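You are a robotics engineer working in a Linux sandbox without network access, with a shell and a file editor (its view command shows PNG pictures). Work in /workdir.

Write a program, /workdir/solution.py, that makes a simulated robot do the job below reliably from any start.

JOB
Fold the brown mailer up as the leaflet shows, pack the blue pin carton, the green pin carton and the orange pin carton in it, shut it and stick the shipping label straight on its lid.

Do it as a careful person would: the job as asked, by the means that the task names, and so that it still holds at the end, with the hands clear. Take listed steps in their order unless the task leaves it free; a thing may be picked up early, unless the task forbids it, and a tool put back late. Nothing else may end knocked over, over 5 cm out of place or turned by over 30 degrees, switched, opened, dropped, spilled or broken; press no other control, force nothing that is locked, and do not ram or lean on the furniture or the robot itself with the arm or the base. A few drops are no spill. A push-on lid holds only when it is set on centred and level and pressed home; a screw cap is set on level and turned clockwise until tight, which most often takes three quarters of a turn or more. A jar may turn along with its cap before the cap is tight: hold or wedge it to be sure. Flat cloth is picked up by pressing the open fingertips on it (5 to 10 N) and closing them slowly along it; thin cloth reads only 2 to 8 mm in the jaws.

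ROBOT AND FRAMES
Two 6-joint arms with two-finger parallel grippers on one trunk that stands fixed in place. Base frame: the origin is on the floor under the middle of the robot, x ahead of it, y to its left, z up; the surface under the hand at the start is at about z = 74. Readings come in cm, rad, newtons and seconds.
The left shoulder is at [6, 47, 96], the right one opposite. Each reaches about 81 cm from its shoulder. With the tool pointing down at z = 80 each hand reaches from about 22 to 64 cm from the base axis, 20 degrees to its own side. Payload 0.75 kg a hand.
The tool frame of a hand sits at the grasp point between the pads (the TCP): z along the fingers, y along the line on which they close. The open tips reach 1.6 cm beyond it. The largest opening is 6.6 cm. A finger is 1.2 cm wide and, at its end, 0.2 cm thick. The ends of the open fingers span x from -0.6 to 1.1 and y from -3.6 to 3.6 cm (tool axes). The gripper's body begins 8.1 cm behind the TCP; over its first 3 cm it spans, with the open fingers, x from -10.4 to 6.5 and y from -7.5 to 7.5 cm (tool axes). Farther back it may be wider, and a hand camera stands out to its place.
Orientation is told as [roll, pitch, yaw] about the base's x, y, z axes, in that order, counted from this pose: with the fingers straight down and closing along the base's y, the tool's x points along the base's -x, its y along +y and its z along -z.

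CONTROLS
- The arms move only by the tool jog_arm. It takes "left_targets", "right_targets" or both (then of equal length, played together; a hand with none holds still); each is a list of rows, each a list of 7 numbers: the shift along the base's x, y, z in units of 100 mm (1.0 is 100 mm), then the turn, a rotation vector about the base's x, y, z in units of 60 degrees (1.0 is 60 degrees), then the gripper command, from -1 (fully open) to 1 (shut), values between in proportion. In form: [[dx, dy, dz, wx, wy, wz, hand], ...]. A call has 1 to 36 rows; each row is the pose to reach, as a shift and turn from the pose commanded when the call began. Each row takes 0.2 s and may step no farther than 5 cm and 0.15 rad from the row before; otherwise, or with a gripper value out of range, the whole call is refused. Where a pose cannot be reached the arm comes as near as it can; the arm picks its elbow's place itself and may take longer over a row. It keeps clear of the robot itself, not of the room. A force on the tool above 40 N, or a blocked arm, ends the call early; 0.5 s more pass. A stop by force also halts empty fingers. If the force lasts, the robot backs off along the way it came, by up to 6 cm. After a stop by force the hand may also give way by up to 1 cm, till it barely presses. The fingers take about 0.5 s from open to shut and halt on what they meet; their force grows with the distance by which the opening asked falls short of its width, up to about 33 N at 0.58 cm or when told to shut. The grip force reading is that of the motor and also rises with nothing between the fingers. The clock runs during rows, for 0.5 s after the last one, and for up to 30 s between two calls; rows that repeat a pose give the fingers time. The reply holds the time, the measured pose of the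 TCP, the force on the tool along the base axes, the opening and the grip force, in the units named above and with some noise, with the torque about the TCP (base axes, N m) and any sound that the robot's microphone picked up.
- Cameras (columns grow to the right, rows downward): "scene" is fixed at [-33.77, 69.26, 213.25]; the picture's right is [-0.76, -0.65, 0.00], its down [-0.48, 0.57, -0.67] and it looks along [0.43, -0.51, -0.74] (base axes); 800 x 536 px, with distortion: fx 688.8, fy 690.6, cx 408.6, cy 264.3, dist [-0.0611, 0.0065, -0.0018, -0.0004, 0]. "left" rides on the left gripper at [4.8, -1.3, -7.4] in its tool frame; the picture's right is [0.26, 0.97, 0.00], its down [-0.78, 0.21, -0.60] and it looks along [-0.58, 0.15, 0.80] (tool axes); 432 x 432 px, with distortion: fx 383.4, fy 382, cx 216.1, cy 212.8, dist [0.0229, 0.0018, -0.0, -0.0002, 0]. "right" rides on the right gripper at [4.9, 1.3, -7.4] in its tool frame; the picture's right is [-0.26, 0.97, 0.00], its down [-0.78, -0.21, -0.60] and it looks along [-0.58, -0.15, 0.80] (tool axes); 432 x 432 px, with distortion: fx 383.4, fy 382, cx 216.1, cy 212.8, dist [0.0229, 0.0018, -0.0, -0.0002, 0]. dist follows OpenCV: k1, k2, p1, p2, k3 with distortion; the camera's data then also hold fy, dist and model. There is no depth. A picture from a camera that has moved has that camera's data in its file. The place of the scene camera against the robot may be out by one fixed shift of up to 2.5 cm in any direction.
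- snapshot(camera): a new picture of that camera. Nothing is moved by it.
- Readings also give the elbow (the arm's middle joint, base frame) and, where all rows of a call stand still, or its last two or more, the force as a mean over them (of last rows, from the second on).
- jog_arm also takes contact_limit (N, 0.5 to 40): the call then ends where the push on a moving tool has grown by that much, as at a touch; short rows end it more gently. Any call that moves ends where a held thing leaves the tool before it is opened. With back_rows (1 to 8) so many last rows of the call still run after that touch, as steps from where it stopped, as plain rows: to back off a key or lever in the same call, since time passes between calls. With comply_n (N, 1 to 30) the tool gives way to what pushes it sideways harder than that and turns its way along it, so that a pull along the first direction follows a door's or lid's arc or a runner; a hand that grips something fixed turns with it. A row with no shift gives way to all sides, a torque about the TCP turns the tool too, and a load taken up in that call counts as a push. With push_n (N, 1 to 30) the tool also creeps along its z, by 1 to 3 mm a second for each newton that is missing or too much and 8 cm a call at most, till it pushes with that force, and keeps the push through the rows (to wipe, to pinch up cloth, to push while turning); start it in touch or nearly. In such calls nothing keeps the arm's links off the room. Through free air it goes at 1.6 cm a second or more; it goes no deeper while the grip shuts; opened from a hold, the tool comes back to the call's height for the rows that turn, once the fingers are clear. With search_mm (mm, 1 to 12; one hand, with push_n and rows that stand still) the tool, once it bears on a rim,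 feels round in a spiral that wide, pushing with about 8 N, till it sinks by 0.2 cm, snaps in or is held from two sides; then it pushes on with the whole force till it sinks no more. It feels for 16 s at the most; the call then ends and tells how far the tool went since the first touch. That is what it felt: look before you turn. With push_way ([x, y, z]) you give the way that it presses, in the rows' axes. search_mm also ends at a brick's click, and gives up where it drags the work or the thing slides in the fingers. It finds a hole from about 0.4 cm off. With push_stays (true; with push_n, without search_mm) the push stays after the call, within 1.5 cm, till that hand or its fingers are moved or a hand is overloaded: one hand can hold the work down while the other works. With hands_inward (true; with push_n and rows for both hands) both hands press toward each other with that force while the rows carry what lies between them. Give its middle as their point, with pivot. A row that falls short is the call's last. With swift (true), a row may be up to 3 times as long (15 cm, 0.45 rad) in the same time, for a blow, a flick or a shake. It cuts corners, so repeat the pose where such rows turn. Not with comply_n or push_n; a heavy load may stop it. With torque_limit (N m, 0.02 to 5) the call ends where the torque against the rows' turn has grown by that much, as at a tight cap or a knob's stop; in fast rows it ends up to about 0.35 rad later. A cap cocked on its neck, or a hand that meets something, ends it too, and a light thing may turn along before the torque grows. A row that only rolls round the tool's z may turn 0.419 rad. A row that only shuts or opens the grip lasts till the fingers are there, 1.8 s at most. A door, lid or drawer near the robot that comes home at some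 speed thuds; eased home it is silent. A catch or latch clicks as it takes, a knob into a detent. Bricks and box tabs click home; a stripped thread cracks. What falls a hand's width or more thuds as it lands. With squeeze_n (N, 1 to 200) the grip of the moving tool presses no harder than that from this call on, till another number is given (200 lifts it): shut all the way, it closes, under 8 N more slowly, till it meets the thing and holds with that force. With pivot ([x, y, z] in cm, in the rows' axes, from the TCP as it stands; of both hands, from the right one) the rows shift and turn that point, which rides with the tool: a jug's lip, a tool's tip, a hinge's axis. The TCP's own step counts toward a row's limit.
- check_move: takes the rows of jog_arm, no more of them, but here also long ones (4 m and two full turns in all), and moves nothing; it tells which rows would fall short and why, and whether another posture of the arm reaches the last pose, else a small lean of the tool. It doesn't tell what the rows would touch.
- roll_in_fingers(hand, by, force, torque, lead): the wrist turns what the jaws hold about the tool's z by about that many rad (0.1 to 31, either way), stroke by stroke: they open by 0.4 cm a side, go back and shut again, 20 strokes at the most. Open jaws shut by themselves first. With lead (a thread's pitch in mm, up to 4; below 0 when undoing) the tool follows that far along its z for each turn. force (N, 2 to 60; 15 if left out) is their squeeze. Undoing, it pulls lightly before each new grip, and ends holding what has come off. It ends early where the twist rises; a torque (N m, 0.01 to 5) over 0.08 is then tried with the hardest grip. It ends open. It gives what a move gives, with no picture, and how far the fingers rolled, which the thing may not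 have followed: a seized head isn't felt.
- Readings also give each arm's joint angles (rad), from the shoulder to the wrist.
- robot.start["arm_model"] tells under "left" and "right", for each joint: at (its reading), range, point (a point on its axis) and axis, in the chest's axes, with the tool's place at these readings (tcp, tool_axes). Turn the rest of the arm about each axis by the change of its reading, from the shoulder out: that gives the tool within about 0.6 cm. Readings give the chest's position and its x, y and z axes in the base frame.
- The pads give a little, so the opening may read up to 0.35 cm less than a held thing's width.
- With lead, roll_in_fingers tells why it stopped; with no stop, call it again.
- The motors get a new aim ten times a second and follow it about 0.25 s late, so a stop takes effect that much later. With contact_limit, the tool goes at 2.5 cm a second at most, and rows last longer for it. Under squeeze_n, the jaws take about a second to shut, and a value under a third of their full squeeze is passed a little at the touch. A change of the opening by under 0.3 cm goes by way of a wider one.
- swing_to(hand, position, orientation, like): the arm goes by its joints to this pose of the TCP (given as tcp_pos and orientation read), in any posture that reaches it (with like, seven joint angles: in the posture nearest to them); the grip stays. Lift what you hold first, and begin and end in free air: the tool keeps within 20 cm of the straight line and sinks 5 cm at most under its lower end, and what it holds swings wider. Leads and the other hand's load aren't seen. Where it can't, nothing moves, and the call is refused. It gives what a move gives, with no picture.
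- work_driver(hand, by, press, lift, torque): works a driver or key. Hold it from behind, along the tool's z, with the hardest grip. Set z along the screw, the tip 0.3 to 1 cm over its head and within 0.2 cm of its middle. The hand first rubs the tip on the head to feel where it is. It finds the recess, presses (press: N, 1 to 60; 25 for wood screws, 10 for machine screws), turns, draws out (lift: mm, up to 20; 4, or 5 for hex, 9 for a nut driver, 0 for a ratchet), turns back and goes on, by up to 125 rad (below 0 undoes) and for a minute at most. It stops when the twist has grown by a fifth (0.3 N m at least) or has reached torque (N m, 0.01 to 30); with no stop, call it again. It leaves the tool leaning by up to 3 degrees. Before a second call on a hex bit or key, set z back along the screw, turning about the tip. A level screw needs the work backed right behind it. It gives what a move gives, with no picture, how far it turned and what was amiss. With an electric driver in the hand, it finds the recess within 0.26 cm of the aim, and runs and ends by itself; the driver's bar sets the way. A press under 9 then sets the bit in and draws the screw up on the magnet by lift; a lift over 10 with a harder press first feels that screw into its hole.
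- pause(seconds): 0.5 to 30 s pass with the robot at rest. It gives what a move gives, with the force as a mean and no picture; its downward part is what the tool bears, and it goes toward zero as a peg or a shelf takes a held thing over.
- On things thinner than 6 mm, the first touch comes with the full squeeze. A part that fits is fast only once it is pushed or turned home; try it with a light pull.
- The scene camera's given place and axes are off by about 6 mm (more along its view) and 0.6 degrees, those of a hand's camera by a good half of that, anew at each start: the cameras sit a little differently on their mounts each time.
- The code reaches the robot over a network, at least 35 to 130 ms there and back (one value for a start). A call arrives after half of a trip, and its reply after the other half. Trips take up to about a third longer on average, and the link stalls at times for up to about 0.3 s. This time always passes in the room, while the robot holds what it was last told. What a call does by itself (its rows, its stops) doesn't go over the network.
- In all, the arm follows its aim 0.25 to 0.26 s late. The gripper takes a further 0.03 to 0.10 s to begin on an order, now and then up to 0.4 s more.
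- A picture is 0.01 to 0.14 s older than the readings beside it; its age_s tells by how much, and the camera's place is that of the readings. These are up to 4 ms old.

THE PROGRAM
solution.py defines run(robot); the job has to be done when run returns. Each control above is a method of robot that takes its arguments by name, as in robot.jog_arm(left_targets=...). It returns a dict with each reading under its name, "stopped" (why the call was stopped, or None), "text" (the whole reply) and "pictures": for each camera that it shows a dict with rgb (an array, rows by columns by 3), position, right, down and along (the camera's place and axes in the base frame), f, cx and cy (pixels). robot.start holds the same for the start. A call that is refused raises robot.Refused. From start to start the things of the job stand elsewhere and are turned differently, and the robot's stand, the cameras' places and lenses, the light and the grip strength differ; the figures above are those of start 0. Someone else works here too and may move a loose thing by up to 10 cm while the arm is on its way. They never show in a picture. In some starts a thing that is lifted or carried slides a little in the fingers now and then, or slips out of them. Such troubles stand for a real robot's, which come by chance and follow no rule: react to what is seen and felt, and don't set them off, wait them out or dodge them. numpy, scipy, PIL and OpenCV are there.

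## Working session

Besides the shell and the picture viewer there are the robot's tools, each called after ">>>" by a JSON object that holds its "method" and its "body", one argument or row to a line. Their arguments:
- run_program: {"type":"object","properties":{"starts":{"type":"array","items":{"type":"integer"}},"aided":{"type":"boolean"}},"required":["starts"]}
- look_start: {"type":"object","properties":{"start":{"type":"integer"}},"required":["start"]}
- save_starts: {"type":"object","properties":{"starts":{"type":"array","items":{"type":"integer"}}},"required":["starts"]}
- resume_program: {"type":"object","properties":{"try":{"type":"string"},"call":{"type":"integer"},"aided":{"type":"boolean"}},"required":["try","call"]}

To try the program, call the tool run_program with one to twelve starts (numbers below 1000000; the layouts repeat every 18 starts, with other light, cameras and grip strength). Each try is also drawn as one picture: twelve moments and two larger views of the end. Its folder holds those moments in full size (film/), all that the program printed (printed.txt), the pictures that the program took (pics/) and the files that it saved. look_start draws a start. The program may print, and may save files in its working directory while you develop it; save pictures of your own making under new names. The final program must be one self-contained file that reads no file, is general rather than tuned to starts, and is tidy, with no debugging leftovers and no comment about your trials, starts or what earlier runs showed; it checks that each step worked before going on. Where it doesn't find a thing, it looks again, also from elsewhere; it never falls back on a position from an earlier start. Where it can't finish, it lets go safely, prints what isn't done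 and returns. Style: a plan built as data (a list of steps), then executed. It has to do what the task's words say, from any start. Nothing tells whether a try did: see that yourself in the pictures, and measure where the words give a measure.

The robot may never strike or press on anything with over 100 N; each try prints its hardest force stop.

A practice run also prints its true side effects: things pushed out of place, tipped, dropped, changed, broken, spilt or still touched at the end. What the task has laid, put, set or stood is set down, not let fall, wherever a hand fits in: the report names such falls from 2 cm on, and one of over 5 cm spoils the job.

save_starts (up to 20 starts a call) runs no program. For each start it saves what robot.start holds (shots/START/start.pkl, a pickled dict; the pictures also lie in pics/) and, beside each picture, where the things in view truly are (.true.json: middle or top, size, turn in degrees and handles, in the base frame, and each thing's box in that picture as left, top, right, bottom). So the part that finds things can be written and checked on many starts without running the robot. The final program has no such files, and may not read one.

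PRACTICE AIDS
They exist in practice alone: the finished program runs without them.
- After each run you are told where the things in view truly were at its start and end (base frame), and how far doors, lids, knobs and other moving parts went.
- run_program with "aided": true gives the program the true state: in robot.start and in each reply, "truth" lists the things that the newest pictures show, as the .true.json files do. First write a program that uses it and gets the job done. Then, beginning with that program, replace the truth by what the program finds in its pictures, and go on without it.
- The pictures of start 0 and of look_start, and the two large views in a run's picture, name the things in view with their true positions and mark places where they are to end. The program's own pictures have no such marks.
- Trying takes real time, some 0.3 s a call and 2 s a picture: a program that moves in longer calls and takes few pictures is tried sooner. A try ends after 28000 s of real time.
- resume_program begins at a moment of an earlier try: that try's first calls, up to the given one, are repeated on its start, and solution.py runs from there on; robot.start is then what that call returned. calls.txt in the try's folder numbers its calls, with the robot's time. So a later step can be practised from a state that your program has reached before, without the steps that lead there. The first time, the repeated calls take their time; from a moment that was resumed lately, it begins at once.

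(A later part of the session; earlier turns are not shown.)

```bash
cd /workdir/dev; cat kin.py arms.py model.py; cat e2.py
```

```text
import itertools
import re
from collections import Counter, namedtuple
from functools import cached_property

import numpy as np
import cv2
from scipy.spatial.transform import Rotation as Rot

HANDS = ('left', 'right')
SIDE = {'left': 1.0, 'right': -1.0}
OTHER = {'left': 'right', 'right': 'left'}
TABLE = 74.0
DOWN = np.diag([-1.0, 1.0, -1.0])
LINK_TO_TOOL = np.array([[0.0, 0, 1], [0, 1, 0], [-1, 0, 0]])
Q_LOW = np.array([-3.054, -1.815, 0.035, -3.054, -1.832, -3.054])
Q_HIGH = np.array([3.054, 1.221, 3.106, 3.054, 2.199, 3.054])
UPPER, BEND, FORE, WRIST = np.hypot(6, 30), np.arctan2(6, 30), 30.0, 19.97


def cos(degrees):
    return np.cos(np.radians(degrees))


def sin(degrees):
    return np.sin(np.radians(degrees))


def rx(a):
    c, s = np.cos(a), np.sin(a)
    return np.array([[1, 0, 0], [0, c, -s], [0, s, c]])


def ry(a):
    c, s = np.cos(a), np.sin(a)
    return np.array([[c, 0, s], [0, 1, 0], [-s, 0, c]])


def rz(a):
    c, s = np.cos(a), np.sin(a)
    return np.array([[c, -s, 0], [s, c, 0], [0, 0, 1]])


def turn(w):
    return cv2.Rodrigues(np.asarray(w, float))[0]


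def rotvec(R):
    return Rot.from_matrix(R).as_rotvec()


def unit(v):
    v = np.asarray(v, float)
    return v / np.linalg.norm(v)


def pose(p, R=np.eye(3)):
    T = np.eye(4)
    T[:3, :3], T[:3, 3] = R, p
    return T


def inv(T):
    return pose(-T[:3, :3].T @ T[:3, 3], T[:3, :3].T)


def apply(T, pts):
    return np.asarray(pts, float) @ T[:3, :3].T + T[:3, 3]


def level(x, y, z, yaw=0.0):
    return pose([x, y, z], rz(np.radians(yaw)))


def heading(T):
    return np.degrees(np.arctan2(T[1, 0], T[0, 0]))


def mirror(hand, T):
    """A pose laid out for the left hand, as it is for this hand."""
    M = np.diag([1, SIDE[hand], 1, 1])
    return M @ T @ M


def from_rpy(o):
    return rz(o[2]) @ ry(o[1]) @ rx(o[0]) @ DOWN


def forward(hand, q, links=False):
    s = -SIDE[hand]
    shoulder = np.array([6.0, -47.0 * s, 96.0])
    A = rz(s * q[0])
    elbow = shoulder + A @ ry(q[1] + BEND) @ [0, 0, UPPER]
    B = A @ ry(q[1] + q[2] - np.pi / 2)
    wrist = elbow + B[:, 0] * FORE
    R = B @ rx(s * q[3]) @ ry(q[4]) @ rx(s * q[5]) @ LINK_TO_TOOL
    T = pose(wrist + R[:, 2] * WRIST, R)
    return (T, shoulder, elbow, wrist) if links else T


def inverse(hand, T):
    s = -SIDE[hand]
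    d = T[:3, 3] - T[:3, 2] * WRIST - [6.0, -47.0 * s, 96.0]
    az, r, n = np.arctan2(d[1], d[0]), np.hypot(d[0], d[1]), np.linalg.norm(d)
    c = (UPPER ** 2 + n * n - FORE ** 2) / (2 * UPPER * n)
    if abs(c) > 1:
        return None
    up = np.arctan2(r, d[2]) - np.arccos(c)
    fore = np.arctan2(UPPER * np.cos(up) - d[2], r - UPPER * np.sin(up))
    W = (rz(az) @ ry(fore)).T @ T[:3, :3] @ LINK_TO_TOOL.T
    return np.array([s * az, up - BEND, fore + np.pi / 2 - up + BEND,
                     s * np.arctan2(W[1, 0], -W[2, 0]), np.arccos(np.clip(W[0, 0], -1, 1)),
                     s * np.arctan2(W[0, 1], W[0, 2])])


U, V, UP = np.eye(3)
ZERO = np.zeros(3)
STIFFNESS = np.array([75.0, 265, 227, 70, 108, 15])
PLAY = np.radians([0.3, 0.55, 0.4, 0.17, 0.1, 0.33])
TIP = np.array([0.5, 0, 1.6])
HULL = np.array([(x, s * y, z) for x, y, z in ((0.5, 3.6, 1.6), (2, 7.5, -7), (-2, 7.5, -7), (6.6, 2.5, -7.2), (-10.4, 2.2, -9.6), (-10.4, 2.2, -14.3)) for s in (1, -1)])


class Trouble(Exception):
    """A step cannot go on as planned."""


def jacobian(hand, q):
    T, J = forward(hand, q), np.zeros((6, 6))
    for j in range(6):
        U = forward(hand, q + 1e-5 * np.eye(6)[j])
        spin = U[:3, :3] @ T[:3, :3].T
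        J[:, j] = np.r_[(U[:3, 3] - T[:3, 3]) / 100, spin[2, 1], spin[0, 2], spin[1, 0]] / 1e-5
    return J


def sag(hand, q, J):
    """How far each soft joint has to be aimed beyond q to bear the arm's own weight."""
    T, shoulder, elbow, wrist = forward(hand, q, True)
    centre = T[:3, 3] - T[:3, 2] * 10
    torque = np.array([np.cross(centre - o, 7 * UP) @ J[3:, j] for j, o in enumerate([shoulder, shoulder, elbow] + [wrist] * 3)])
    torque *= [1, 1, 1.4, 1.1, 0.75, 1]
    torque[1] += np.cross(elbow - shoulder, 5.5 * UP) @ J[3:, 1]
    return torque / 100 / [55, 265, 250, 65, 130, 15]


def reachable(hand, T):
    q = inverse(hand, T)
    return q is not None and (q > Q_LOW).all() and (q < Q_HIGH).all()


def roomy(hand, T):
    """Whether the hand takes this pose with ease and clear of the robot's stand."""
    if not reachable(hand, T):
        return False
    q, hull = inverse(hand, T), apply(T, HULL)
    stretch = np.linalg.norm(T[:3, 3] - WRIST * T[:3, 2] - [6, 47 * SIDE[hand], 96])
    return 18 < stretch < 58.5 and 0.3 < q[4] < 2.1 and abs(q[5]) < 2.9 and ((hull[:, 0] > 20.5) | (hull[:, 2] > 84.5)).all()


def joints(hand, T):
    """The joint angles for this pose, or for one close to it."""
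    home = unit([6, 47 * SIDE[hand], 96] - T[:3, 3] + WRIST * T[:3, 2])
    for back in np.arange(0, 3, 0.5):
        q = inverse(hand, shifted(T, back * home))
        if q is not None and (q > Q_LOW - 0.1).all() and (q < Q_HIGH + 0.1).all():
            return np.clip(q, Q_LOW, Q_HIGH)
    raise Trouble(f'the {hand} hand cannot reach {T[:3, 3].round(1)}')


def between(A, B, t):
    return pose(A[:3, 3] + t * (B[:3, 3] - A[:3, 3]), turn(t * rotvec(B[:3, :3] @ A[:3, :3].T)) @ A[:3, :3])


def gap(A, B):
    return np.linalg.norm(A[:3, 3] - B[:3, 3]), np.linalg.norm(rotvec(B[:3, :3] @ A[:3, :3].T))


def tool(along, closing):
    z = unit(along)
    y = unit(np.asarray(closing, float) - z * np.dot(closing, z))
    return np.c_[np.cross(y, z), y, z]


def slant(azimuth, lean, roll, side=1.0):
    """Tool axes: rolled about the vertical, then with the wrist leaning toward the azimuth; mirrored for side -1."""
    return turn(np.radians(lean) * np.array([-sin(side * azimuth), cos(side * azimuth), 0])) @ rz(np.radians(side * roll)) @ DOWN


def tip(point, R, spot=TIP):
    """The tool pose with orientation R that brings this spot of the fingers to the point."""
    return pose(np.asarray(point, float) - R @ spot, R)


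def shifted(T, by):
    return pose(T[:3, 3] + by, T[:3, :3])


def way(pose=None, push=None, width=None):
    """A waypoint: tool pose, force to exert there and opening of the jaws; None keeps what was."""
    return pose, push, width


class Arms:
    """Drives both soft arms along waypoints, making up for sag, joint friction and the forces they are to exert."""

    def __init__(self, robot):
        self.robot, self.options, self.unsure, self.clicks = robot, {}, set(), 0
        self.offset = {h: np.zeros(6) for h in HANDS}
        self.bias = {h: np.zeros(6) for h in HANDS}
        self.read(robot.start)
        self.aim = {h: self.at(h) for h in HANDS}
        self.push = {h: ZERO for h in HANDS}
        self.width = {h: min(self.opening(h), 6.6) for h in HANDS}
        self.command = {h: pose(forward(h, q + sag(h, q, jacobian(h, q)))[:3, 3], DOWN) for h, q in self.q.items()}

    def read(self, reply):
        self.reply = reply
        self.listen(reply)
        self.raw = {h: pose(reply[h + '_tcp_pos'], from_rpy(reply[h + '_orientation'])) for h in HANDS}
        self.q = {h: inverse(h, self.raw[h]) for h in HANDS}

    def listen(self, reply):
        self.clicks += ''.join(re.findall(r'heard:.*', reply.get('text', ''))).count('click')

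    def at(self, hand):
        return forward(hand, self.q[hand] + self.offset[hand])

    def opening(self, hand):
        return self.reply[hand + '_grip_width']

    def force(self, hand):
        return np.array(self.reply[hand + '_ft_force'])

    def pause(self, seconds):
        self.read(self.robot.pause(seconds=seconds))

    def go(self, step=3.5, angle=0.12, hold=0, free=False, **paths):
        """Plays the hands' waypoints together, at most step cm and angle rad a row; free moves go swiftly by the joints."""
        if free:
            step, angle = 6.0, 0.24
            self.bias.update({h: np.zeros(6) for h in paths})
        paths = {h: [way(w) if isinstance(w, np.ndarray) else w for w in (p if isinstance(p, list) else [p])] for h, p in paths.items()}
        now = {h: (self.aim[h], self.push[h], self.width[h]) for h in HANDS}
        rows = {h: [] for h in HANDS}
        for i in range(max(map(len, paths.values()))):
            goal = {h: tuple(a if b is None else np.asarray(b, float) for a, b in zip(now[h], (paths.get(h, [])[i:] or [way()])[0])) for h in HANDS}
            track = {h: self.track(h, now[h][0], goal[h][0], free) for h in HANDS}
            pace = [np.max([gap(track[h](t), track[h](t + 0.25)) for t in (0, 0.25, 0.5, 0.75)], 0) * 4 / [step, angle] for h in HANDS]
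            count = int(max(np.max(pace), *(np.linalg.norm(goal[h][1] - now[h][1]) / 6 for h in HANDS)) - 1e-6) + 1
            for h in HANDS:
                (_, f0, w0), (_, f1, w1) = now[h], goal[h]
                rows[h] += [(track[h](t), f0 + t * (f1 - f0), w0 + t * (w1 - w0)) for t in np.arange(1, count + 1) / count]
            now = goal
        commands = [self.commands(h, rows[h] + rows[h][-1:] * hold, h in paths) for h in HANDS]
        for h in HANDS:
            self.aim[h], self.push[h], self.width[h] = now[h]
        self.play([dict(zip(HANDS, row)) for row in zip(*commands)], free)
        if free:
            self.realign(self.unsure & set(paths))

    def realign(self, hands):
        """After a stop the commanded pose is only estimated; a clear miss of the next free move mends the estimate."""
        self.unsure -= hands
        for h in hands:
            miss = (self.at(h) - self.aim[h])[:3, 3]
            if np.linalg.norm(miss) > 0.55:
                self.command[h] = shifted(self.command[h], 0.7 * miss)

    @staticmethod
    def track(hand, A, B, by_joints):
        if not by_joints:
            return lambda t: between(A, B, t)
        qa, qb = joints(hand, A), joints(hand, B)

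        def at(t):
            return pose(A[:3, 3] + t * (B[:3, 3] - A[:3, 3]), forward(hand, qa + t * (qb - qa))[:3, :3])
        return at

    def commands(self, hand, rows, moving):
        last_q, last_push, play, out = self.q[hand] + self.offset[hand], self.push[hand], np.zeros(6), []
        for T, push, width in rows:
            q = joints(hand, T)
            J = jacobian(hand, q)
            if moving:
                play = np.clip(play + 3 * (q - last_q) + J[:3].T @ (push - last_push) / STIFFNESS, -PLAY, PLAY)
            last_q, last_push = q, push
            lead = play + sag(hand, q, J) + self.bias[hand] + J[:3].T @ push / STIFFNESS
            out.append((forward(hand, q - self.offset[hand] + lead), float(np.clip(1 - width / 3.3, -1, 1))))
        return out

    def spread(self, rows, swift):
        """The rows, with more between them where a step is longer than the arms take."""
        limit, last, out = np.array([4.8, 0.145]) * (3 if swift else 1), self.command, []
        for row in rows:
            count = int(max(np.max(gap(last[h], row[h][0]) / limit) for h in HANDS)) + 1
            out += [{h: (between(last[h], row[h][0], t), row[h][1]) for h in HANDS} for t in np.arange(1, count + 1) / count]
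            last = {h: row[h][0] for h in HANDS}
        return out

    def play(self, rows, swift):
        """Sends the rows. A call that ends because something has left the jaws is taken up again: the steps check their holds."""
        resumes = 0
        while rows:
            rows = self.spread(rows, swift)
            part = rows[:36]
            targets = {h + '_targets': [self.target(h, *row[h]) for row in part] for h in HANDS}
            self.read(self.robot.jog_arm(**targets, swift=swift, **self.options))
            self.options, self.command, stop = {}, {h: part[-1][h][0] for h in HANDS}, self.reply['stopped']
            if not stop:
                rows = rows[36:]
                continue
            self.command, self.unsure, resumes = {h: self.holding(h) for h in HANDS}, set(HANDS), resumes + 1
            if 'left the tool' not in stop or resumes > 3:
                for h in HANDS:
                    self.aim[h], self.push[h] = self.at(h), ZERO
                raise Trouble(f'the arms were stopped: {stop}')
            rows, swift = rows[min(int(re.search(r'row (\d+)', stop + ' row 1').group(1)), len(part)) - 1:], True

    def target(self, hand, T, grip):
        start = self.command[hand]
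        return [*map(float, (T[:3, 3] - start[:3, 3]) / 10), *map(float, rotvec(T[:3, :3] @ start[:3, :3].T) / np.radians(60)), grip]

    def holding(self, hand):
        """The command under which the arm stays where it is read, with the force that is read."""
        q = self.q[hand]
        J = jacobian(hand, q)
        return forward(hand, q + sag(hand, q, J) - J.T @ np.r_[self.force(hand), self.reply[hand + '_ft_torque']] / STIFFNESS)

    def settle(self, *hands, within=0.25):
        """Corrects what is left between aim and reading while the hands hang free."""
        off = [h for h in hands if gap(self.at(h), self.aim[h])[0] > within]
        for h in off:
            self.bias[h] = self.bias[h] + 0.75 * (inverse(h, self.aim[h]) - self.offset[h] - self.q[h])
        if off:
            self.go(**{h: self.aim[h] for h in off})


def mirrored(half):
    return half + [(u, -v) for u, v in half[::-1]]


def mailer_panels():
    """Name -> (parent, point on the crease, crease axis, outline) in the flat blank: u toward the lid, v to the left."""
    panels = {
        'base': (None, (0, 0), (0, 1), mirrored([(-5.65, 10.82), (5.65, 10.82)])),
        'front': ('base', (-5.65, 0), (0, 1), mirrored([(-12.95, 10.52), (-5.65, 10.52)])),
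        'back': ('base', (5.65, 0), (0, -1), mirrored([(5.65, 10.52), (12.96, 10.52)])),
        'lid': ('back', (12.96, 0), (0, -1), mirrored([(12.96, 9.65), (23.88, 9.65)])),
        'tuck': ('lid', (23.88, 0), (0, -1), mirrored([(23.88, 9.17), (28.2, 9.17), (29.3, 8.88), (30.1, 8.07), (30.4, 6.97)]))}
    ear = [(5.98, 10.49), (5.98, 15.35), (6.35, 15.73), (11.15, 15.73), (12.55, 13.4), (12.75, 10.49)]
    wing = [(13.25, 9.7), (13.65, 11.15), (14.3, 12.5), (15.2, 13.7), (16.45, 14.85), (18.05, 16.05), (20.95, 16.05), (23.1, 9.7)]
    for hand, s in SIDE.items():
        for name, parent, v0, outline in (
                ('front ear', 'front', 10.49, [(-u, v) for u, v in ear[::-1]]), ('back ear', 'back', 10.49, ear), ('wing', 'lid', 9.7, wing),
                ('outer', 'base', 10.82, [(-5.82, 10.82), (-5.82, 18.13), (5.82, 18.13), (5.82, 10.82)]),
                ('top', hand + ' outer', 18.13, [(-5.4, 18.13), (-5.4, 18.82), (5.4, 18.82), (5.4, 18.13)]),
                ('inner', hand + ' top', 18.82, [(-5.37, 18.82), (-5.12, 25.97), (5.12, 25.97), (5.37, 18.82)])):
            panels[hand + ' ' + name] = (parent, (0, s * v0), (s, 0), [(u, s * v) for u, v in outline][::int(s)])
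    return panels


PANELS = mailer_panels()
CARD = 0.3


def panel_frames(folds):
    """For each panel, the motion from the flat blank to its place when the creases stand at these angles (degrees)."""
    frames = {}
    for name, (parent, point, axis, _) in PANELS.items():
        R, p = turn(np.radians(folds.get(name, 0.0)) * np.r_[axis, 0.0]), np.r_[point, CARD / 2]
        frames[name] = frames.get(parent, np.eye(4)) @ pose(p - R @ p, R)
    return frames
def squeeze_flaps(job):
    arms = job.arms
    KINDS = {'H': (4, 4, 14, 18, 4, 12, 20), 'F': (3, 3, 0, 0, 4, 12, 22), 'E': (5, 18, 14, 18, 4, 12, 16), 'I': (8, 8, 0, 0, 4, 12, 22), 'A': (20, 20, 0, 0, 10, 10, 12), 'J': (3, 3, 0, 0, 10, 10, 8)}
    def ang():
        f = truth_of(job.robot)[1]; return [round(f[h + ' top'] + f[h + ' inner'] + f[h + ' outer'], 1) for h in HANDS]
    for kind in 'FHJIEA' * 3:
        lean0, lean1, tilt, yaw, t0, t1, dig = KINDS[kind]
        floor = dict.fromkeys(HANDS, 0.0)
        def finger(hand, a, out=0.0, up=0.0, thrust=0.0, down=0.0, lean=lean0):
            s = SIDE[hand]
            point = [0.5, s * (18.72 + 7.27 * cos(a) + out), 7.27 * sin(a) + up + floor[hand]]
            return way(job.aimed(point, rz(-s * np.radians(yaw)) @ ry(np.radians(tilt)) @ slant(90, lean, 0, s), TIP + [0, s * 3.3, 0]), job.toward([0, -s * thrust * cos(a), -thrust * sin(a) - down]), 5.0 if lean0 < 0 else 6.6)
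        def firm():
            return round((arms.force('left') - arms.force('right')) @ job.toward(V))
        r = [ang()]
        try:
            if lean0 < 6 or True:
                floor.update(touch_down(job, 6.6, **{h: finger(h, 0, 1.3)[0] for h in HANDS}))
            r.append(np.round(list(floor.values()), 2).tolist())
            arms.go(step=0.35, hold=1, **{h: [finger(h, 0, 1.3, down=1.5), finger(h, 0, -0.2, thrust=3, down=1.5), finger(h, 0, thrust=10, down=2.5)] for h in HANDS})
            r.append(firm())
            job.tray = job.tray @ pose(V * np.mean([(arms.at(h) - arms.aim[h])[:3, 3] @ job.toward(V) for h in HANDS]))
            at = {h: arms.at(h) for h in HANDS}
            arms.go(hold=3, **{h: [way(at[h], finger(h, 0, thrust=t, down=d)[1]) for t, d in ((t0, 2.5), (t0, dig), (t0, dig), (t1, dig))] for h in HANDS})
            r.append((round(arms.force('left')[2]), round(arms.force('right')[2])))
            arms.go(step=0.4, **{h: [finger(h, 0, thrust=11, down=2), finger(h, 0, up=0.1, thrust=11), finger(h, 6, thrust=12, down=-1), finger(h, 12, thrust=19, down=-1, lean=(lean0 + lean1) / 2)] for h in HANDS})
            r.append(ang()); reached = 12; y = truth_of(job.robot)[0][1, 3]
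            for a in (18, 24, 30):
                if firm() < 12: break
                arms.go(step=0.9, hold=2, **{h: finger(h, a, thrust=22, lean=lean1) for h in HANDS}); reached = a
                r.append(ang())
            ok = firm() > 12
            r.append(round(truth_of(job.robot)[0][1, 3] - y, 1))
            print('TRIAL', kind, 'OK' if ok else f'slip{reached}', r)
            arms.go(step=1, **{h: [finger(h, reached, 0.5, 0.4), finger(h, reached, 2.5, 0.6), finger(h, reached, 2.5, 4)] for h in HANDS})
            job.look(HANDS, 'flaps')
            if max(ang()) > 0.8:
                arms.go(free=True, **{h: finger(h, 0, -1.0, 4, lean=20) for h in HANDS})
                arms.go(hold=5, **{h: finger(h, 0, -1.0, 0.2, down=6, lean=20) for h in HANDS})
                arms.go(**{h: finger(h, 0, -1.0, 4, lean=20) for h in HANDS})
        except Trouble as e:
            print('TRIAL', kind, e); recover(job)
```

```bash
cd /workdir/dev; cat dev2.py sl.sh tr.sh; cat dry2.py
```

```text
import pickle, builtins, sys, traceback
np.set_printoptions(precision=2,suppress=True,linewidth=200)
_out=open('out.txt','w')
def print(*a,**k): builtins.print(*a,file=_out,flush=True,**k)
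SHORT={'front wall':'front','back wall':'back','lid':'lid','tuck flap':'tuck'}
for _s in HANDS:
    for _n,_k in(('outer wall','outer'),('wall top','top'),('inner wall','inner'),('front ear','front ear'),('back ear','back ear'),('lid wing','wing')): SHORT[_s+' '+_n]=_s+' '+_k
ab=lambda k:k if ' ' not in k else k[0].upper()+''.join(w[0] for w in k.split()[1:])
class Tap:
    def __init__(s,robot): s.r=robot; s.start=robot.start; s.Refused=robot.Refused; s.n=0; s.truth={t['name']:t for t in robot.start.get('truth',[])}; s.fresh=set()
    def __getattr__(s,n):
        def f(**k):
            r=getattr(s.r,n)(**k); s.n+=1; s.truth.update({t['name']:t for t in r.get('truth',[])}); s.fresh={t['name'] for t in r.get('truth',[])}
            extra=[l for l in r['text'].split('\n') if l.strip() and not l.startswith(('left_','right_','chest','clock','left joints','right joints','stops so'))]
            if extra and n!='snapshot': print('   !',s.n,extra)
            return r
        return f
def truth_of(R):
    t=R.truth; m=t.get('brown mailer')
    if m is None: return None,{},set()
    return level(m['centre'][0],m['centre'][1],74.0,(m['yaw']+270)%360-180),{k:t['brown mailer '+n]['now'] for n,k in SHORT.items() if 'brown mailer '+n in t},{k for n,k in SHORT.items() if 'brown mailer '+n in R.fresh}
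_go=Arms.go
def go(s,**k):
    fr=sys._getframe(1); name=fr.f_code.co_name
    try: _go(s,**k)
    finally:
        if name not in('photograph','settle'):
            R=s.robot; o=f' .[{R.n}] {name}:{fr.f_lineno-JOB0}'
            for h in HANDS:
                if h in k or s.push[h].any(): o+=f' {h[0]}: e{(s.at(h)[:3,3]-s.aim[h][:3,3]).round(1)} F{s.force(h).round(0)} w{s.opening(h)}'
            B,f,fresh=truth_of(R)
            if B is not None: o+=f" | {B[:2,3]} y{heading(B):.0f} t{R.truth['brown mailer']['tilt']:.0f} "+' '.join(f"{ab(k)}{'=' if k in fresh else '~'}{v:.0f}" for k,v in f.items() if abs(v)>1.5)
            print(o)
Arms.go=go
LOOKS=[]; _locate=Job.locate; _fit=fit_mailer; FITS=[]
def fit_mailer(*a,**k): FITS.append(_fit(*a,**k)); return FITS[-1]
def locate(job,pictures,expected,*more):
    prior=(job.tray,dict(job.folds)); FITS.clear(); ok=_locate(job,pictures,expected,*more); B,f,fresh=truth_of(job.robot); fit=min(FITS,key=lambda f:f.flaw)
    LOOKS.append(dict(step=job.step,call=job.robot.n,pics=[(p.camera.hand,p.rgb,p.q) for p in pictures],prior=prior,expected=expected,true=(B,f,fresh),ok=ok,fit=tuple(fit._replace(folds=dict(fit.folds)))))
    o=f'LOOK {len(LOOKS)-1} [{job.robot.n}] {"".join(p.camera.hand[0] for p in pictures)} ok={ok} flaw={fit.flaw:.3f} m={fit.matched} sh={fit.share:.2f}'
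    if B is None: print(o,fit.tray[:2,3],f'y{heading(fit.tray):.1f}',' '.join(f'{ab(k)}={v:.0f}' for k,v in fit.folds.items() if abs(v)>4)); return ok
    e=fit.tray[:2,3]-B[:2,3]; ey=heading(fit.tray)-heading(B); ef={k:fit.folds[k]-f[k] for k in fresh}
    print(o,f'e{e} y{ey:.1f}',' '.join(f'{ab(k)}={f[k]:.0f}{v:+.0f}' for k,v in sorted(ef.items()) if abs(v)>4 or k in('front','back')))
    if OVERRIDE:
        if not ok or np.linalg.norm(e)>1.2 or abs(ey)>3: job.tray=B; job.folds={**prior[1],**expected,**{k:f[k] for k in fresh}}; print('   OVERRIDE pose'); ok=True
        for k,v in ef.items():
            if abs(job.folds[k]-f[k])>(3 if k=='front' else 8): job.folds[k]=f[k]; print('   OVERRIDE',k)
    return ok
Job.locate=locate
_fb=find_block; BLOCKS=[]
def find_block(pictures,name,size,middle,span):
    T=_fb(pictures,name,size,middle,span); t=TAP.truth.get('shipping label' if name=='label' else name+' pin carton')
    BLOCKS.append(dict(call=TAP.n,pics=[(p.camera.hand,p.rgb,p.q) for p in pictures],args=(name,size,middle,span),T=T,true=t))
    print('BLOCK',len(BLOCKS)-1,name,None if T is None else (T[:2,3],round(heading(T))),t and (t['centre'],(t['yaw']+90*(name=='label')+90)%180-90,t['tilt'])); return T
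_fit_block=fit_block
def fit_block(pictures,name,size,T,*r):
    o=_fit_block(pictures,name,size,T,*r); t=TAP.truth.get(name+' pin carton')
    if r: BLOCKS.append(dict(call=TAP.n,pics=[(p.camera.hand,p.rgb,p.q) for p in pictures],args=(name,size,T),T=o[0],true=t)); print('HOVER',len(BLOCKS)-1,name,T[:2,3],o[0][:2,3],round(heading(o[0])),np.round(o[1:],2),t and (t['centre'],(t['yaw']+90)%180-90))
    return o
def run(robot):
    global TAP
    RESUME=min(RESUMES,key=lambda r:abs(r[0]-robot.start['clock'])) if RESUMES and robot.start['clock']>1 else None
    if RESUME: Camera.__init__=lambda *a:None
    tap=TAP=Tap(robot); job=Job(tap); a=job.arms; marks={}
    if RESUME:
        tap.n,da,dj,dc,tr=pickle.loads(RESUME[1]); a.__dict__.update(da); job.__dict__.update(dj); tap.truth={**tr,**tap.truth}
        for h in HANDS: job.cameras[h].__dict__.update(dc[h])
    def cams(): return {h:{**c.__dict__,'lens':{k:v for k,v in c.lens.items() if k!='rgb'},'open_view':np.asarray(c.open_view).astype(bool)} for h,c in job.cameras.items()}
    def mark(n):
        marks[n]=pickle.dumps((tap.n,{k:v for k,v in a.__dict__.items() if k not in('robot','reply','raw','q')},{k:v for k,v in job.__dict__.items() if k not in('arms','robot','cameras')},cams(),tap.truth))
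        print('==',n,'call',tap.n,'t',a.reply['clock']); job.step=n
    class Halt(BaseException): pass
    names=['_'.join([p.action.__name__]+[str(x).replace(' ','') for x in p.args]) for p in PLAN]
    names=[n+('' if n not in names[:i] else str(names[:i].count(n)+1)) for i,n in enumerate(names)]
    def wrap(n,p):
        def f(job,*a):
            mark(n+'+'*sum(k.rstrip('+')==n for k in marks))
            if n==STOP: raise Halt
            try: globals()[p.action.__name__](job,*a)
            except (Trouble,robot.Refused) as e:
                if RETRY or p.action.__name__ in('make_room','pack_carton'): raise
                print('FAIL',e); mark('fail'); raise Halt
            if n=='survey': print('lane',job.lane,{h:np.degrees(a_.offset[h]).round(1) for h in HANDS})
        f.__name__=p.action.__name__; return p._replace(action=f)
    a_=a; first=names.index(RESUME[2].rstrip('+')) if RESUME else 0
    try:
        undone=carry_out(job,[wrap(n,p) for n,p in zip(names,PLAN)][:first+NSTEPS],first)
        if undone: print('GAVE UP'); mark('fail'); job.holder=None; attempt(job,recover)
        else: mark('end')
        if undone or first+NSTEPS>=len(PLAN): attempt(job,stand_clear)
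    except Halt: pass
    except Exception:
        print('CRASH',traceback.format_exc()[-600:]); mark('fail')
    finally: pickle.dump(marks,open('marks.pkl','wb')); pickle.dump((cams(),LOOKS,BLOCKS),open('looks.pkl','wb'))
#!/bin/bash
# sl.sh RUN from to keep-regex : slice of a log with fewer creases
for d in /workdir/runs/$1*; do echo "## ${d##*/}"; awk -v a="^== $2" -v b="^== $3" '$0~a{p=1} ($0~b && $3!="" && b!="^== "){if(p&&!($0~a))p=0} p' $d/out.txt | python3 -c "
import sys,re
keep=re.compile(r'''$4''' or '.'); hand='$5'
for l in sys.stdin:
    l=l.rstrip()
    if l.startswith(' .') and '|' in l:
        a,b=l.split('|'); w=b.split(); i=next(k for k,x in enumerate(w) if x.startswith('t') and x[1:].isdigit())
        if hand=='l': a=re.sub(r' r: .*','',a)
        if hand=='r': a=re.sub(r' l: .*? r:',' r:',a)
        l=a+'|'+' '.join(w[:i+1]+[x for x in w[i+1:] if keep.match(x)])
        l=re.sub(r'\s+',' ',l).replace('. ',' ').replace('.]',']').replace('[ ','[')
    print(l[:210].replace('; the commanded pose is now the measured one','').replace(' (the readings are from after the stop)',''))
"; done
#!/bin/bash
for d in /workdir/runs/$1*; do echo "## ${d##*/}"; awk '/^==/{s=$2;c=$4} /^LOOK/&&/ok=False/{print "   ",s,substr($0,1,60)} !/^( \.|==|LOOK|BLOCK|HOVER|lane)/&&!/heard: click, click/{print "  ",s,c":",substr($0,1,130)}' $d/out.txt; done
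# python3 dry2.py START [LANE]
import sys,json,glob,pickle
from scipy.spatial import cKDTree
from PIL import Image
src=open('/workdir/dev/dz.py').read()
FILES=['kin.py','arms.py','model.py','see.py','job.py']
for f in FILES: exec(compile(open('/workdir/dev/'+f).read(),f,'exec'))
exec(src[src.index('def loft'):].replace('def hand(','def handpts(').replace('=hand(T,w)','=handpts(T,w)').replace('pr(hand(T,w))','pr(handpts(T,w))'))
np.set_printoptions(precision=1,suppress=True,linewidth=200)
N=int(sys.argv[1]); VERB=len(sys.argv)>2
TR={}
for f in glob.glob(f'/workdir/shots/{N}/pics/*.true.json'):
    for t in json.load(open(f))['things']: TR[t['name']]=t
class Fake:
    Refused=ValueError; start=pickle.load(open(f'/workdir/shots/{N}/start.pkl','rb'))
clock=[0]; ROWS={}; count=[0]; LOW=[]
_commands=Arms.commands
def commands(s,h,rows,moving): ROWS[h]=(rows,moving); return _commands(s,h,rows,moving)
Arms.commands=commands
_go=Arms.go
def go(s,**k):
    _go(s,**k); count[0]+=1; worst={}; m=PART!='tip'; fr=sys._getframe(1); names=[]
    while fr.f_code.co_name!='<module>': names.append(fr.f_code.co_name); fr=fr.f_back
    F=panel_frames(job.folds) if job.tray is not None and (k.get('free') or names[0] in('pack_carton','lay_label','stick_label')) else {}
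    def rep(k,D,i):
        j=np.argmin(np.where(m,D,99))
        if D[j]<worst.get(k,(0.7,))[0]: worst[k]=(D[j],PART[j],i)
    n=len(ROWS['left'][0])
    for i in range(n):
        PP={}
        for h in HANDS:
            T,f,w=ROWS[h][0][i]; P=PP[h]=handpts(T,w)
            if not ROWS[h][1] or all(np.allclose(r[0],T) for r in ROWS[h][0]) and n>1: continue
            q=inverse(h,T); d=np.linalg.norm(T[:3,3]-T[:3,2]*WRIST-[6,47*SIDE[h],96])
            if d>58.8: worst[h[0]+' far']=min(worst.get(h[0]+' far',(0,)),(-d,'',i))
            if d<17: worst[h[0]+' near']=min(worst.get(h[0]+' near',(99,)),(d,'',i))
            if q[4]<0.25: worst[h[0]+' sing']=min(worst.get(h[0]+' sing',(9,)),(q[4],'',i))
            if (q<Q_LOW+0.08).any() or (q>Q_HIGH-0.08).any(): worst[h[0]+' lim']=(0,str(q),i)
            rep(h[0]+' table',P[:,2]-74,i); rep(h[0]+' plate',np.hypot(np.maximum(P[:,0]-19,0),np.maximum(P[:,2]-83,0))-0.5,i)
            if names[-1] not in('take_label',): L=apply(inv(LAB),P); rep(h[0]+' feeder',np.linalg.norm(np.maximum(np.abs(L-[2.6,0,-3.75])-[6,5.9,3.75],0),axis=1)-0.5,i)
            if names[-1] not in('make_room','pack_carton'):
                for c,C in job.cartons.items():
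                    if c not in job.packed: rep(h[0]+' '+c,np.linalg.norm(np.maximum(np.abs(apply(inv(C),P))-[7.8,1.5,0.8],0),axis=1)-0.3,i)
                if h=='left': LOW.append(P[P[:,2]<76.4][:,:2]-[0,job.lane])
            for nm,M in F.items(): rep(h[0]+' '+nm,pdist(apply(inv(job.tray@M),P),PANELS[nm][3]),i)
        gg,ii=cKDTree(PP['left']).query(PP['right'],distance_upper_bound=3); g=gg.min()
        if g<worst.get('hands',(2.0,))[0]: worst['hands']=(g,PART[ii[gg.argmin()]]+'-'+PART[gg.argmin()],i)
    if not VERB: worst={k:v for k,v in worst.items() if k[2:] not in PANELS and k!='hands' and k[2:]!='table'}
    if worst: print(f'  #{count[0]} {names[-1]}/{names[0]}:{sys._getframe(1).f_lineno} n={n}:',' '.join(f'[{k} {v[0]:.1f} {v[1]}@{v[2]}]' for k,v in worst.items()))
Arms.go=go
def joints(h,T):
    q=inverse(h,T)
    if q is None: raise Trouble(f'{h} {T[:3,3]} unreachable')
    return q
def play(s,rows,swift):
    n=len(s.spread(rows,swift))
    if n>len(rows) and VERB: print('  spread',count[0]+1,len(rows),n)
    for h in HANDS: s.command[h]=rows[-1][h][0]; s.q[h]=inverse(h,s.aim[h])
    clock[0]+=0.2*n+0.65; s.clicks+=sys._getframe(3).f_code.co_name=='bear_on'
Arms.play=play
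Arms.pause=lambda s,seconds: clock.__setitem__(0,clock[0]+seconds)
Arms.force=lambda s,h:6*UP if 'touch_down' in (sys._getframe(1).f_code.co_name,sys._getframe(2).f_code.co_name) else -s.push[h]
Arms.opening=lambda s,h:{'has_card':0.3,'require_carton':3.0,'roll_side':0.9}.get(sys._getframe(1).f_code.co_name,6.6)
Job.snapshot=lambda s,h:None
def locate(s,p,e,*a): s.folds={**s.folds,**e}; return True
Job.locate=locate
def TP(n,o=0): t=TR[n]; return level(*t['centre'],(t['yaw']+o+90)%180-90)
LAB=TP('shipping label',90)
def find_block(p,name,size,mid,span): return (LAB if span>6 else level(*mid,heading(job.tray))) if name=='label' else job.cartons[name]
def fit_block(p,name,size,T,r): return T,1,1
def scene_table():
    d=Fake.start['pictures']['scene']; x,y=np.meshgrid(np.arange(-10,100),np.arange(-80,90),indexing='ij'); P=np.dstack([x,y,0*x+74.0]).reshape(-1,3)
    R=np.array([d['right'],d['down'],d['along']]); px=cv2.projectPoints((P-d['position'])@R.T,np.zeros(3),np.zeros(3),np.array([[d['f'],0,d['cx']],[0,d['fy'],d['cy']],[0,0,1]]),np.array(d['dist']))[0].reshape(*x.shape,2)
    c=np.log(sample(d['rgb'].astype(np.float32),px)+6); m=((c[...,1]-c[...,0]>0.22)&(abs(c[...,2]-c[...,1])<0.16)&(c[...,1]>4.2)).astype(np.uint8); m=cv2.morphologyEx(m,cv2.MORPH_OPEN,np.ones((3,3)))
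    hull=cv2.convexHull(np.argwhere(m)[:,::-1].astype(np.int32)); M=cv2.fillConvexPoly(0*m,hull,1)[10:85,80:160]>0; M[:19]=0; M[64:]=0
    return M
def survey(job):
    for view in SURVEY: job.photograph(**{h: job.view(h, *view) for h in HANDS})
    job.tray=TP('brown mailer',90); job.tray[2,3]=74; job.folds=dict.fromkeys(NAMES,0.0); job.label=LAB
    job.cartons={c:TP(c+' pin carton') for c in COLOURS}
    feeder = apply(job.label, [[u, v, 0] for u in (-3.4, 8.6) for v in (-5.9, 5.9)]); raw=feeder[:, 1].max() + 36.3
    job.lane = float(np.clip(raw, 1.5, 12)); job.table=scene_table()
    print('start',N,'lane',round(job.lane,1),'raw',round(raw),'edge',job.table.any(0).sum())
job=Job(Fake())
import time
for p in [(survey,)]+[(p.action,*p.args) for p in PLAN[1:]]:
    if VERB: print('==',p[0].__name__,p[1:],round(clock[0]),'#',count[0])
    try:
        if p[0] is make_room: t=time.time(); print('  park',[(c,T[:2,3],round(heading(T))) for c,T in plan_parking(job)],round(time.time()-t,1))
        p[0](job,*p[1:])
    except Trouble as t: print('TROUBLE',p[0].__name__,t); break
print('end',round(clock[0]))
if VERB:
    L=np.concatenate(LOW); print({x:L[np.abs(L[:,0]-x)<2][:,1].max().round(1).item() for x in range(16,70,4) if (np.abs(L[:,0]-x)<2).any()})
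```

```bash
cd /workdir/dev; ls ../runs | tail -14; for s in 18 20 21 23 24 26 27 29; do ./sl.sh 088_start$s fold_wings shut_lid 'Lw|Rw|lid' | grep -E "^##|fold_wings:1[0-9]*|fold_wings:|fold wings" | awk 'NR==1||NR==4' | cut -c1-200; done
```

```text
087_start16
087_start5
088_start18
088_start20
088_start21
088_start22
088_start23
088_start24
088_start26
088_start27
088_start29
088_start30
089_start22
090_start22
## 088_start18
 .[392] fold_wings:755 l: e[0.3 0.5 -0.2] F[4 -1 -0] w0.6 r: e[0.3 -0.4 -0.2] F[4 2 -0] w0.6 |[37.7 2.6] y-1 t0 lid=-3 Lw=172 Rw=172
## 088_start20
 .[379] fold_wings:755 l: e[2.7 3.4 -0.5] F[4 13 -1] w0.31 r: e[2.8 -3.3 -0.5] F[3 -13 -1] w0.42 |[40 2.1] y-3 t0 lid=-8 Lw=91 Rw=103
## 088_start21
 .[320] fold_wings:755 l: e[0.4 0.5 -0.5] F[3 0 1] w0.97 r: e[0.7 -0.8 -0.2] F[3 -2 -1] w0.16 |[40 3.7] y-1 t0 Lw=172 Rw=93
## 088_start23
 .[331] fold_wings:755 l: e[0.8 1 -0.2] F[3 4 -1] w0.15 r: e[0.2 -0.3 -0.4] F[4 0 0] w0.94 |[39.2 0.2] y-6 t0 Lw=92 Rw=172
## 088_start24
 .[304] fold_wings:755 l: e[2.6 3.4 -0.5] F[5 13 -2] w0.54 r: e[2.7 -3.2 -0.7] F[4 -14 -2] w0.43 |[40.5 2.9] y-1 t0 lid=-9 Lw=99 Rw=103
## 088_start26
 .[366] fold_wings:755 l: e[0.3 0.7 -0.5] F[4 -0 -0] w0.56 r: e[0.2 -0.4 -0.3] F[6 0 -0] w0.54 |[39.7 1.9] y0 t0 Lw=172 Rw=172
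## 088_start27
 .[359] fold_wings:755 l: e[0.2 0.5 -0.5] F[3 1 0] w0.56 r: e[0.4 -0.4 -0.2] F[4 -1 0] w0.56 |[38.7 1.7] y-3 t0 Lw=172 Rw=172
## 088_start29
 .[451] fold_wings:755 l: e[0.7 0.9 -0.2] F[3 3 -0] w0.2 r: e[0.6 -0.6 -0.1] F[4 0 0] w0.88 |[39.9 0.1] y-7 t0 Lw=92 Rw=172
```

```bash
cd /workdir/dev; ./sl.sh 088_start30 roll_side_right flatten_top 'R[oti]' r | head -12;  ./sl.sh 088_start27 roll_side_right flatten_top 'R[oti]' r | head -11; ./sl.sh 088_start21 roll_side_right flatten_top 'R[oti]' r | head -11
```

```text
## 088_start30
== roll_side_right call 181 t 297.0
 .[182] roll_side:611 r: e[0.1 -0.1 -0.2] F[3 1 -2] w0.94 |[42.5 1.5] y0 t0 Ro=40 Ri=22
 .[183] roll_side:612 r: e[0.4 -1.3 -1.2] F[-2 -7 -6] w6.5 |[42.8 1.6] y1 t0 Ro=90 Ri=21
 .[184] roll_side:614 r: e[2.4 -3.1 -0.8] F[-2 -17 2] w5.52 |[43.8 2.5] y6 t2 Ro=91 Ri=21
 .[185] roll_side:614 r: e[3.4 -3.4 0.4] F[-4 -22 13] w5.16 |[44.4 3.5] y9 t0 Ro=92 Rt=4 Ri=21
 .[186] roll_side:614 r: e[3.1 -1.9 2.6] F[-8 -23 26] w3.48 |[44.7 3.8] y10 t0 Ro=92 Rt=15 Ri=21
 .[187] roll_side:614 r: e[2.7 -0.5 3.4] F[-3 -13 25] w1.88 |[44.7 3.8] y10 t0 Ro=92 Rt=11 Ri=21
 .[188] roll_side:616 r: e[0.7 -0.7 0.1] F[-1 -5 7] w0.0 |[44.6 3.8] y10 t0 Ro=90 Rt=5 Ri=22
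 .[189] roll_side:617 r: e[-1.5 -2.2 -3.5] F[-9 -12 14] w0.0 |[44.7 3.8] y10 t0 Ro=90 Rt=5 Ri=24
 .[190] roll_side:620 r: e[0.7 -1.5 -1 ] F[4 0 -5] w2.32 |[45.4 4.4] y14 t1 Ro=91 Rt=6 Ri=17
roll side: the right wall has not closed
## 088_start27
== roll_side_right call 131 t 214.1
 .[132] roll_side:611 r: e[0 0.1 -0.1] F[3 0 -2] w1.0 |[41.9 1.4] y0 t0 Ro~40 Ri=21
 .[133] roll_side:612 r: e[1.2 -2.3 -1.2] F[2 -4 -6] w6.52 |[42.5 1.9] y3 t3 Ro=76 Rt=-4 Ri=-10
 .[134] roll_side:614 r: e[1.9 -2.4 -0.6] F[-3 -14 2] w5.6 |[42.9 2.3] y5 t2 Ro=94 Rt=10 Ri=9
 .[135] roll_side:614 r: e[2.6 -2.3 0.4] F[1 -12 6] w5.28 |[43.4 3.1] y7 t0 Ro=94 Rt=63 Ri=13
 .[136] roll_side:614 r: e[-0.1 0.5 0.4] F[-4 -2 5] w3.72 |[42.8 2.6] y4 t0 Ro=90 Rt=64 Ri=66
 .[137] roll_side:614 r: e[-0.5 0.8 0.5] F[-7 -6 8] w2.0 |[42.8 2.6] y4 t0 Ro=90 Rt=57 Ri=100
 .[138] roll_side:616 r: e[-1 0.8 -0.2] F[-5 -2 6] w1.6 |[42.9 2.6] y4 t0 Ro=90 Rt=50 Ri=113
 .[139] roll_side:617 r: e[-1.3 0.6 -1.3] F[-2 3 21] w0.88 |[42.9 2.5] y4 t0 Ro=90 Rt=56 Ri=123
 .[140] roll_side:620 r: e[-0.9 1.2 -0.3] F[1 9 -4] w2.56 |[42.8 2.4] y3 t0 Ro=90 Rt=45 Ri=121
## 088_start21
== roll_side_right call 162 t 250.2
 .[163] roll_side:611 r: e[-0 0.3 -0.2] F[3 3 -1] w1.01 |[42.1 7.1] y1 t0 Ro~40 Ri=22
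 .[164] roll_side:612 r: e[0.5 -0.8 -0.7] F[-1 -6 -2] w6.55 |[42.3 7.2] y2 t0 Ro=90 Rt=6 Ri=25
 .[165] roll_side:614 r: e[0.4 -0.2 0.1] F[-3 -6 4] w5.77 |[42.3 7.2] y2 t0 Ro=90 Rt=12 Ri=58
 .[166] roll_side:614 r: e[0.2 -0.2 -0 ] F[-3 -7 2] w5.38 |[42.3 7.2] y2 t0 Ro=90 Rt=12 Ri=90
 .[167] roll_side:614 r: e[0.1 -0.1 0.2] F[-3 -4 3] w4.02 |[42.4 7.4] y2 t0 Ro=88 Rt=8 Ri=123
   ! 168 ['stopped in row 2 (right hand): the held thing left the tool']
 .[169] roll_side:614 r: e[-0.3 0.1 0.1] F[-3 -5 2] w1.95 |[42.5 7.4] y2 t0 Ro=90 Rt=27 Ri=132
 .[170] roll_side:616 r: e[-1 0.2 -0.7] F[-4 -4 3] w1.48 |[42.5 7.5] y3 t0 Ro=90 Rt=36 Ri=130
 .[171] roll_side:617 r: e[-1.3 0.1 -1.3] F[-4 -1 22] w0.82 |[42.6 7.5] y3 t0 Ro=90 Rt=59 Ri=120
```

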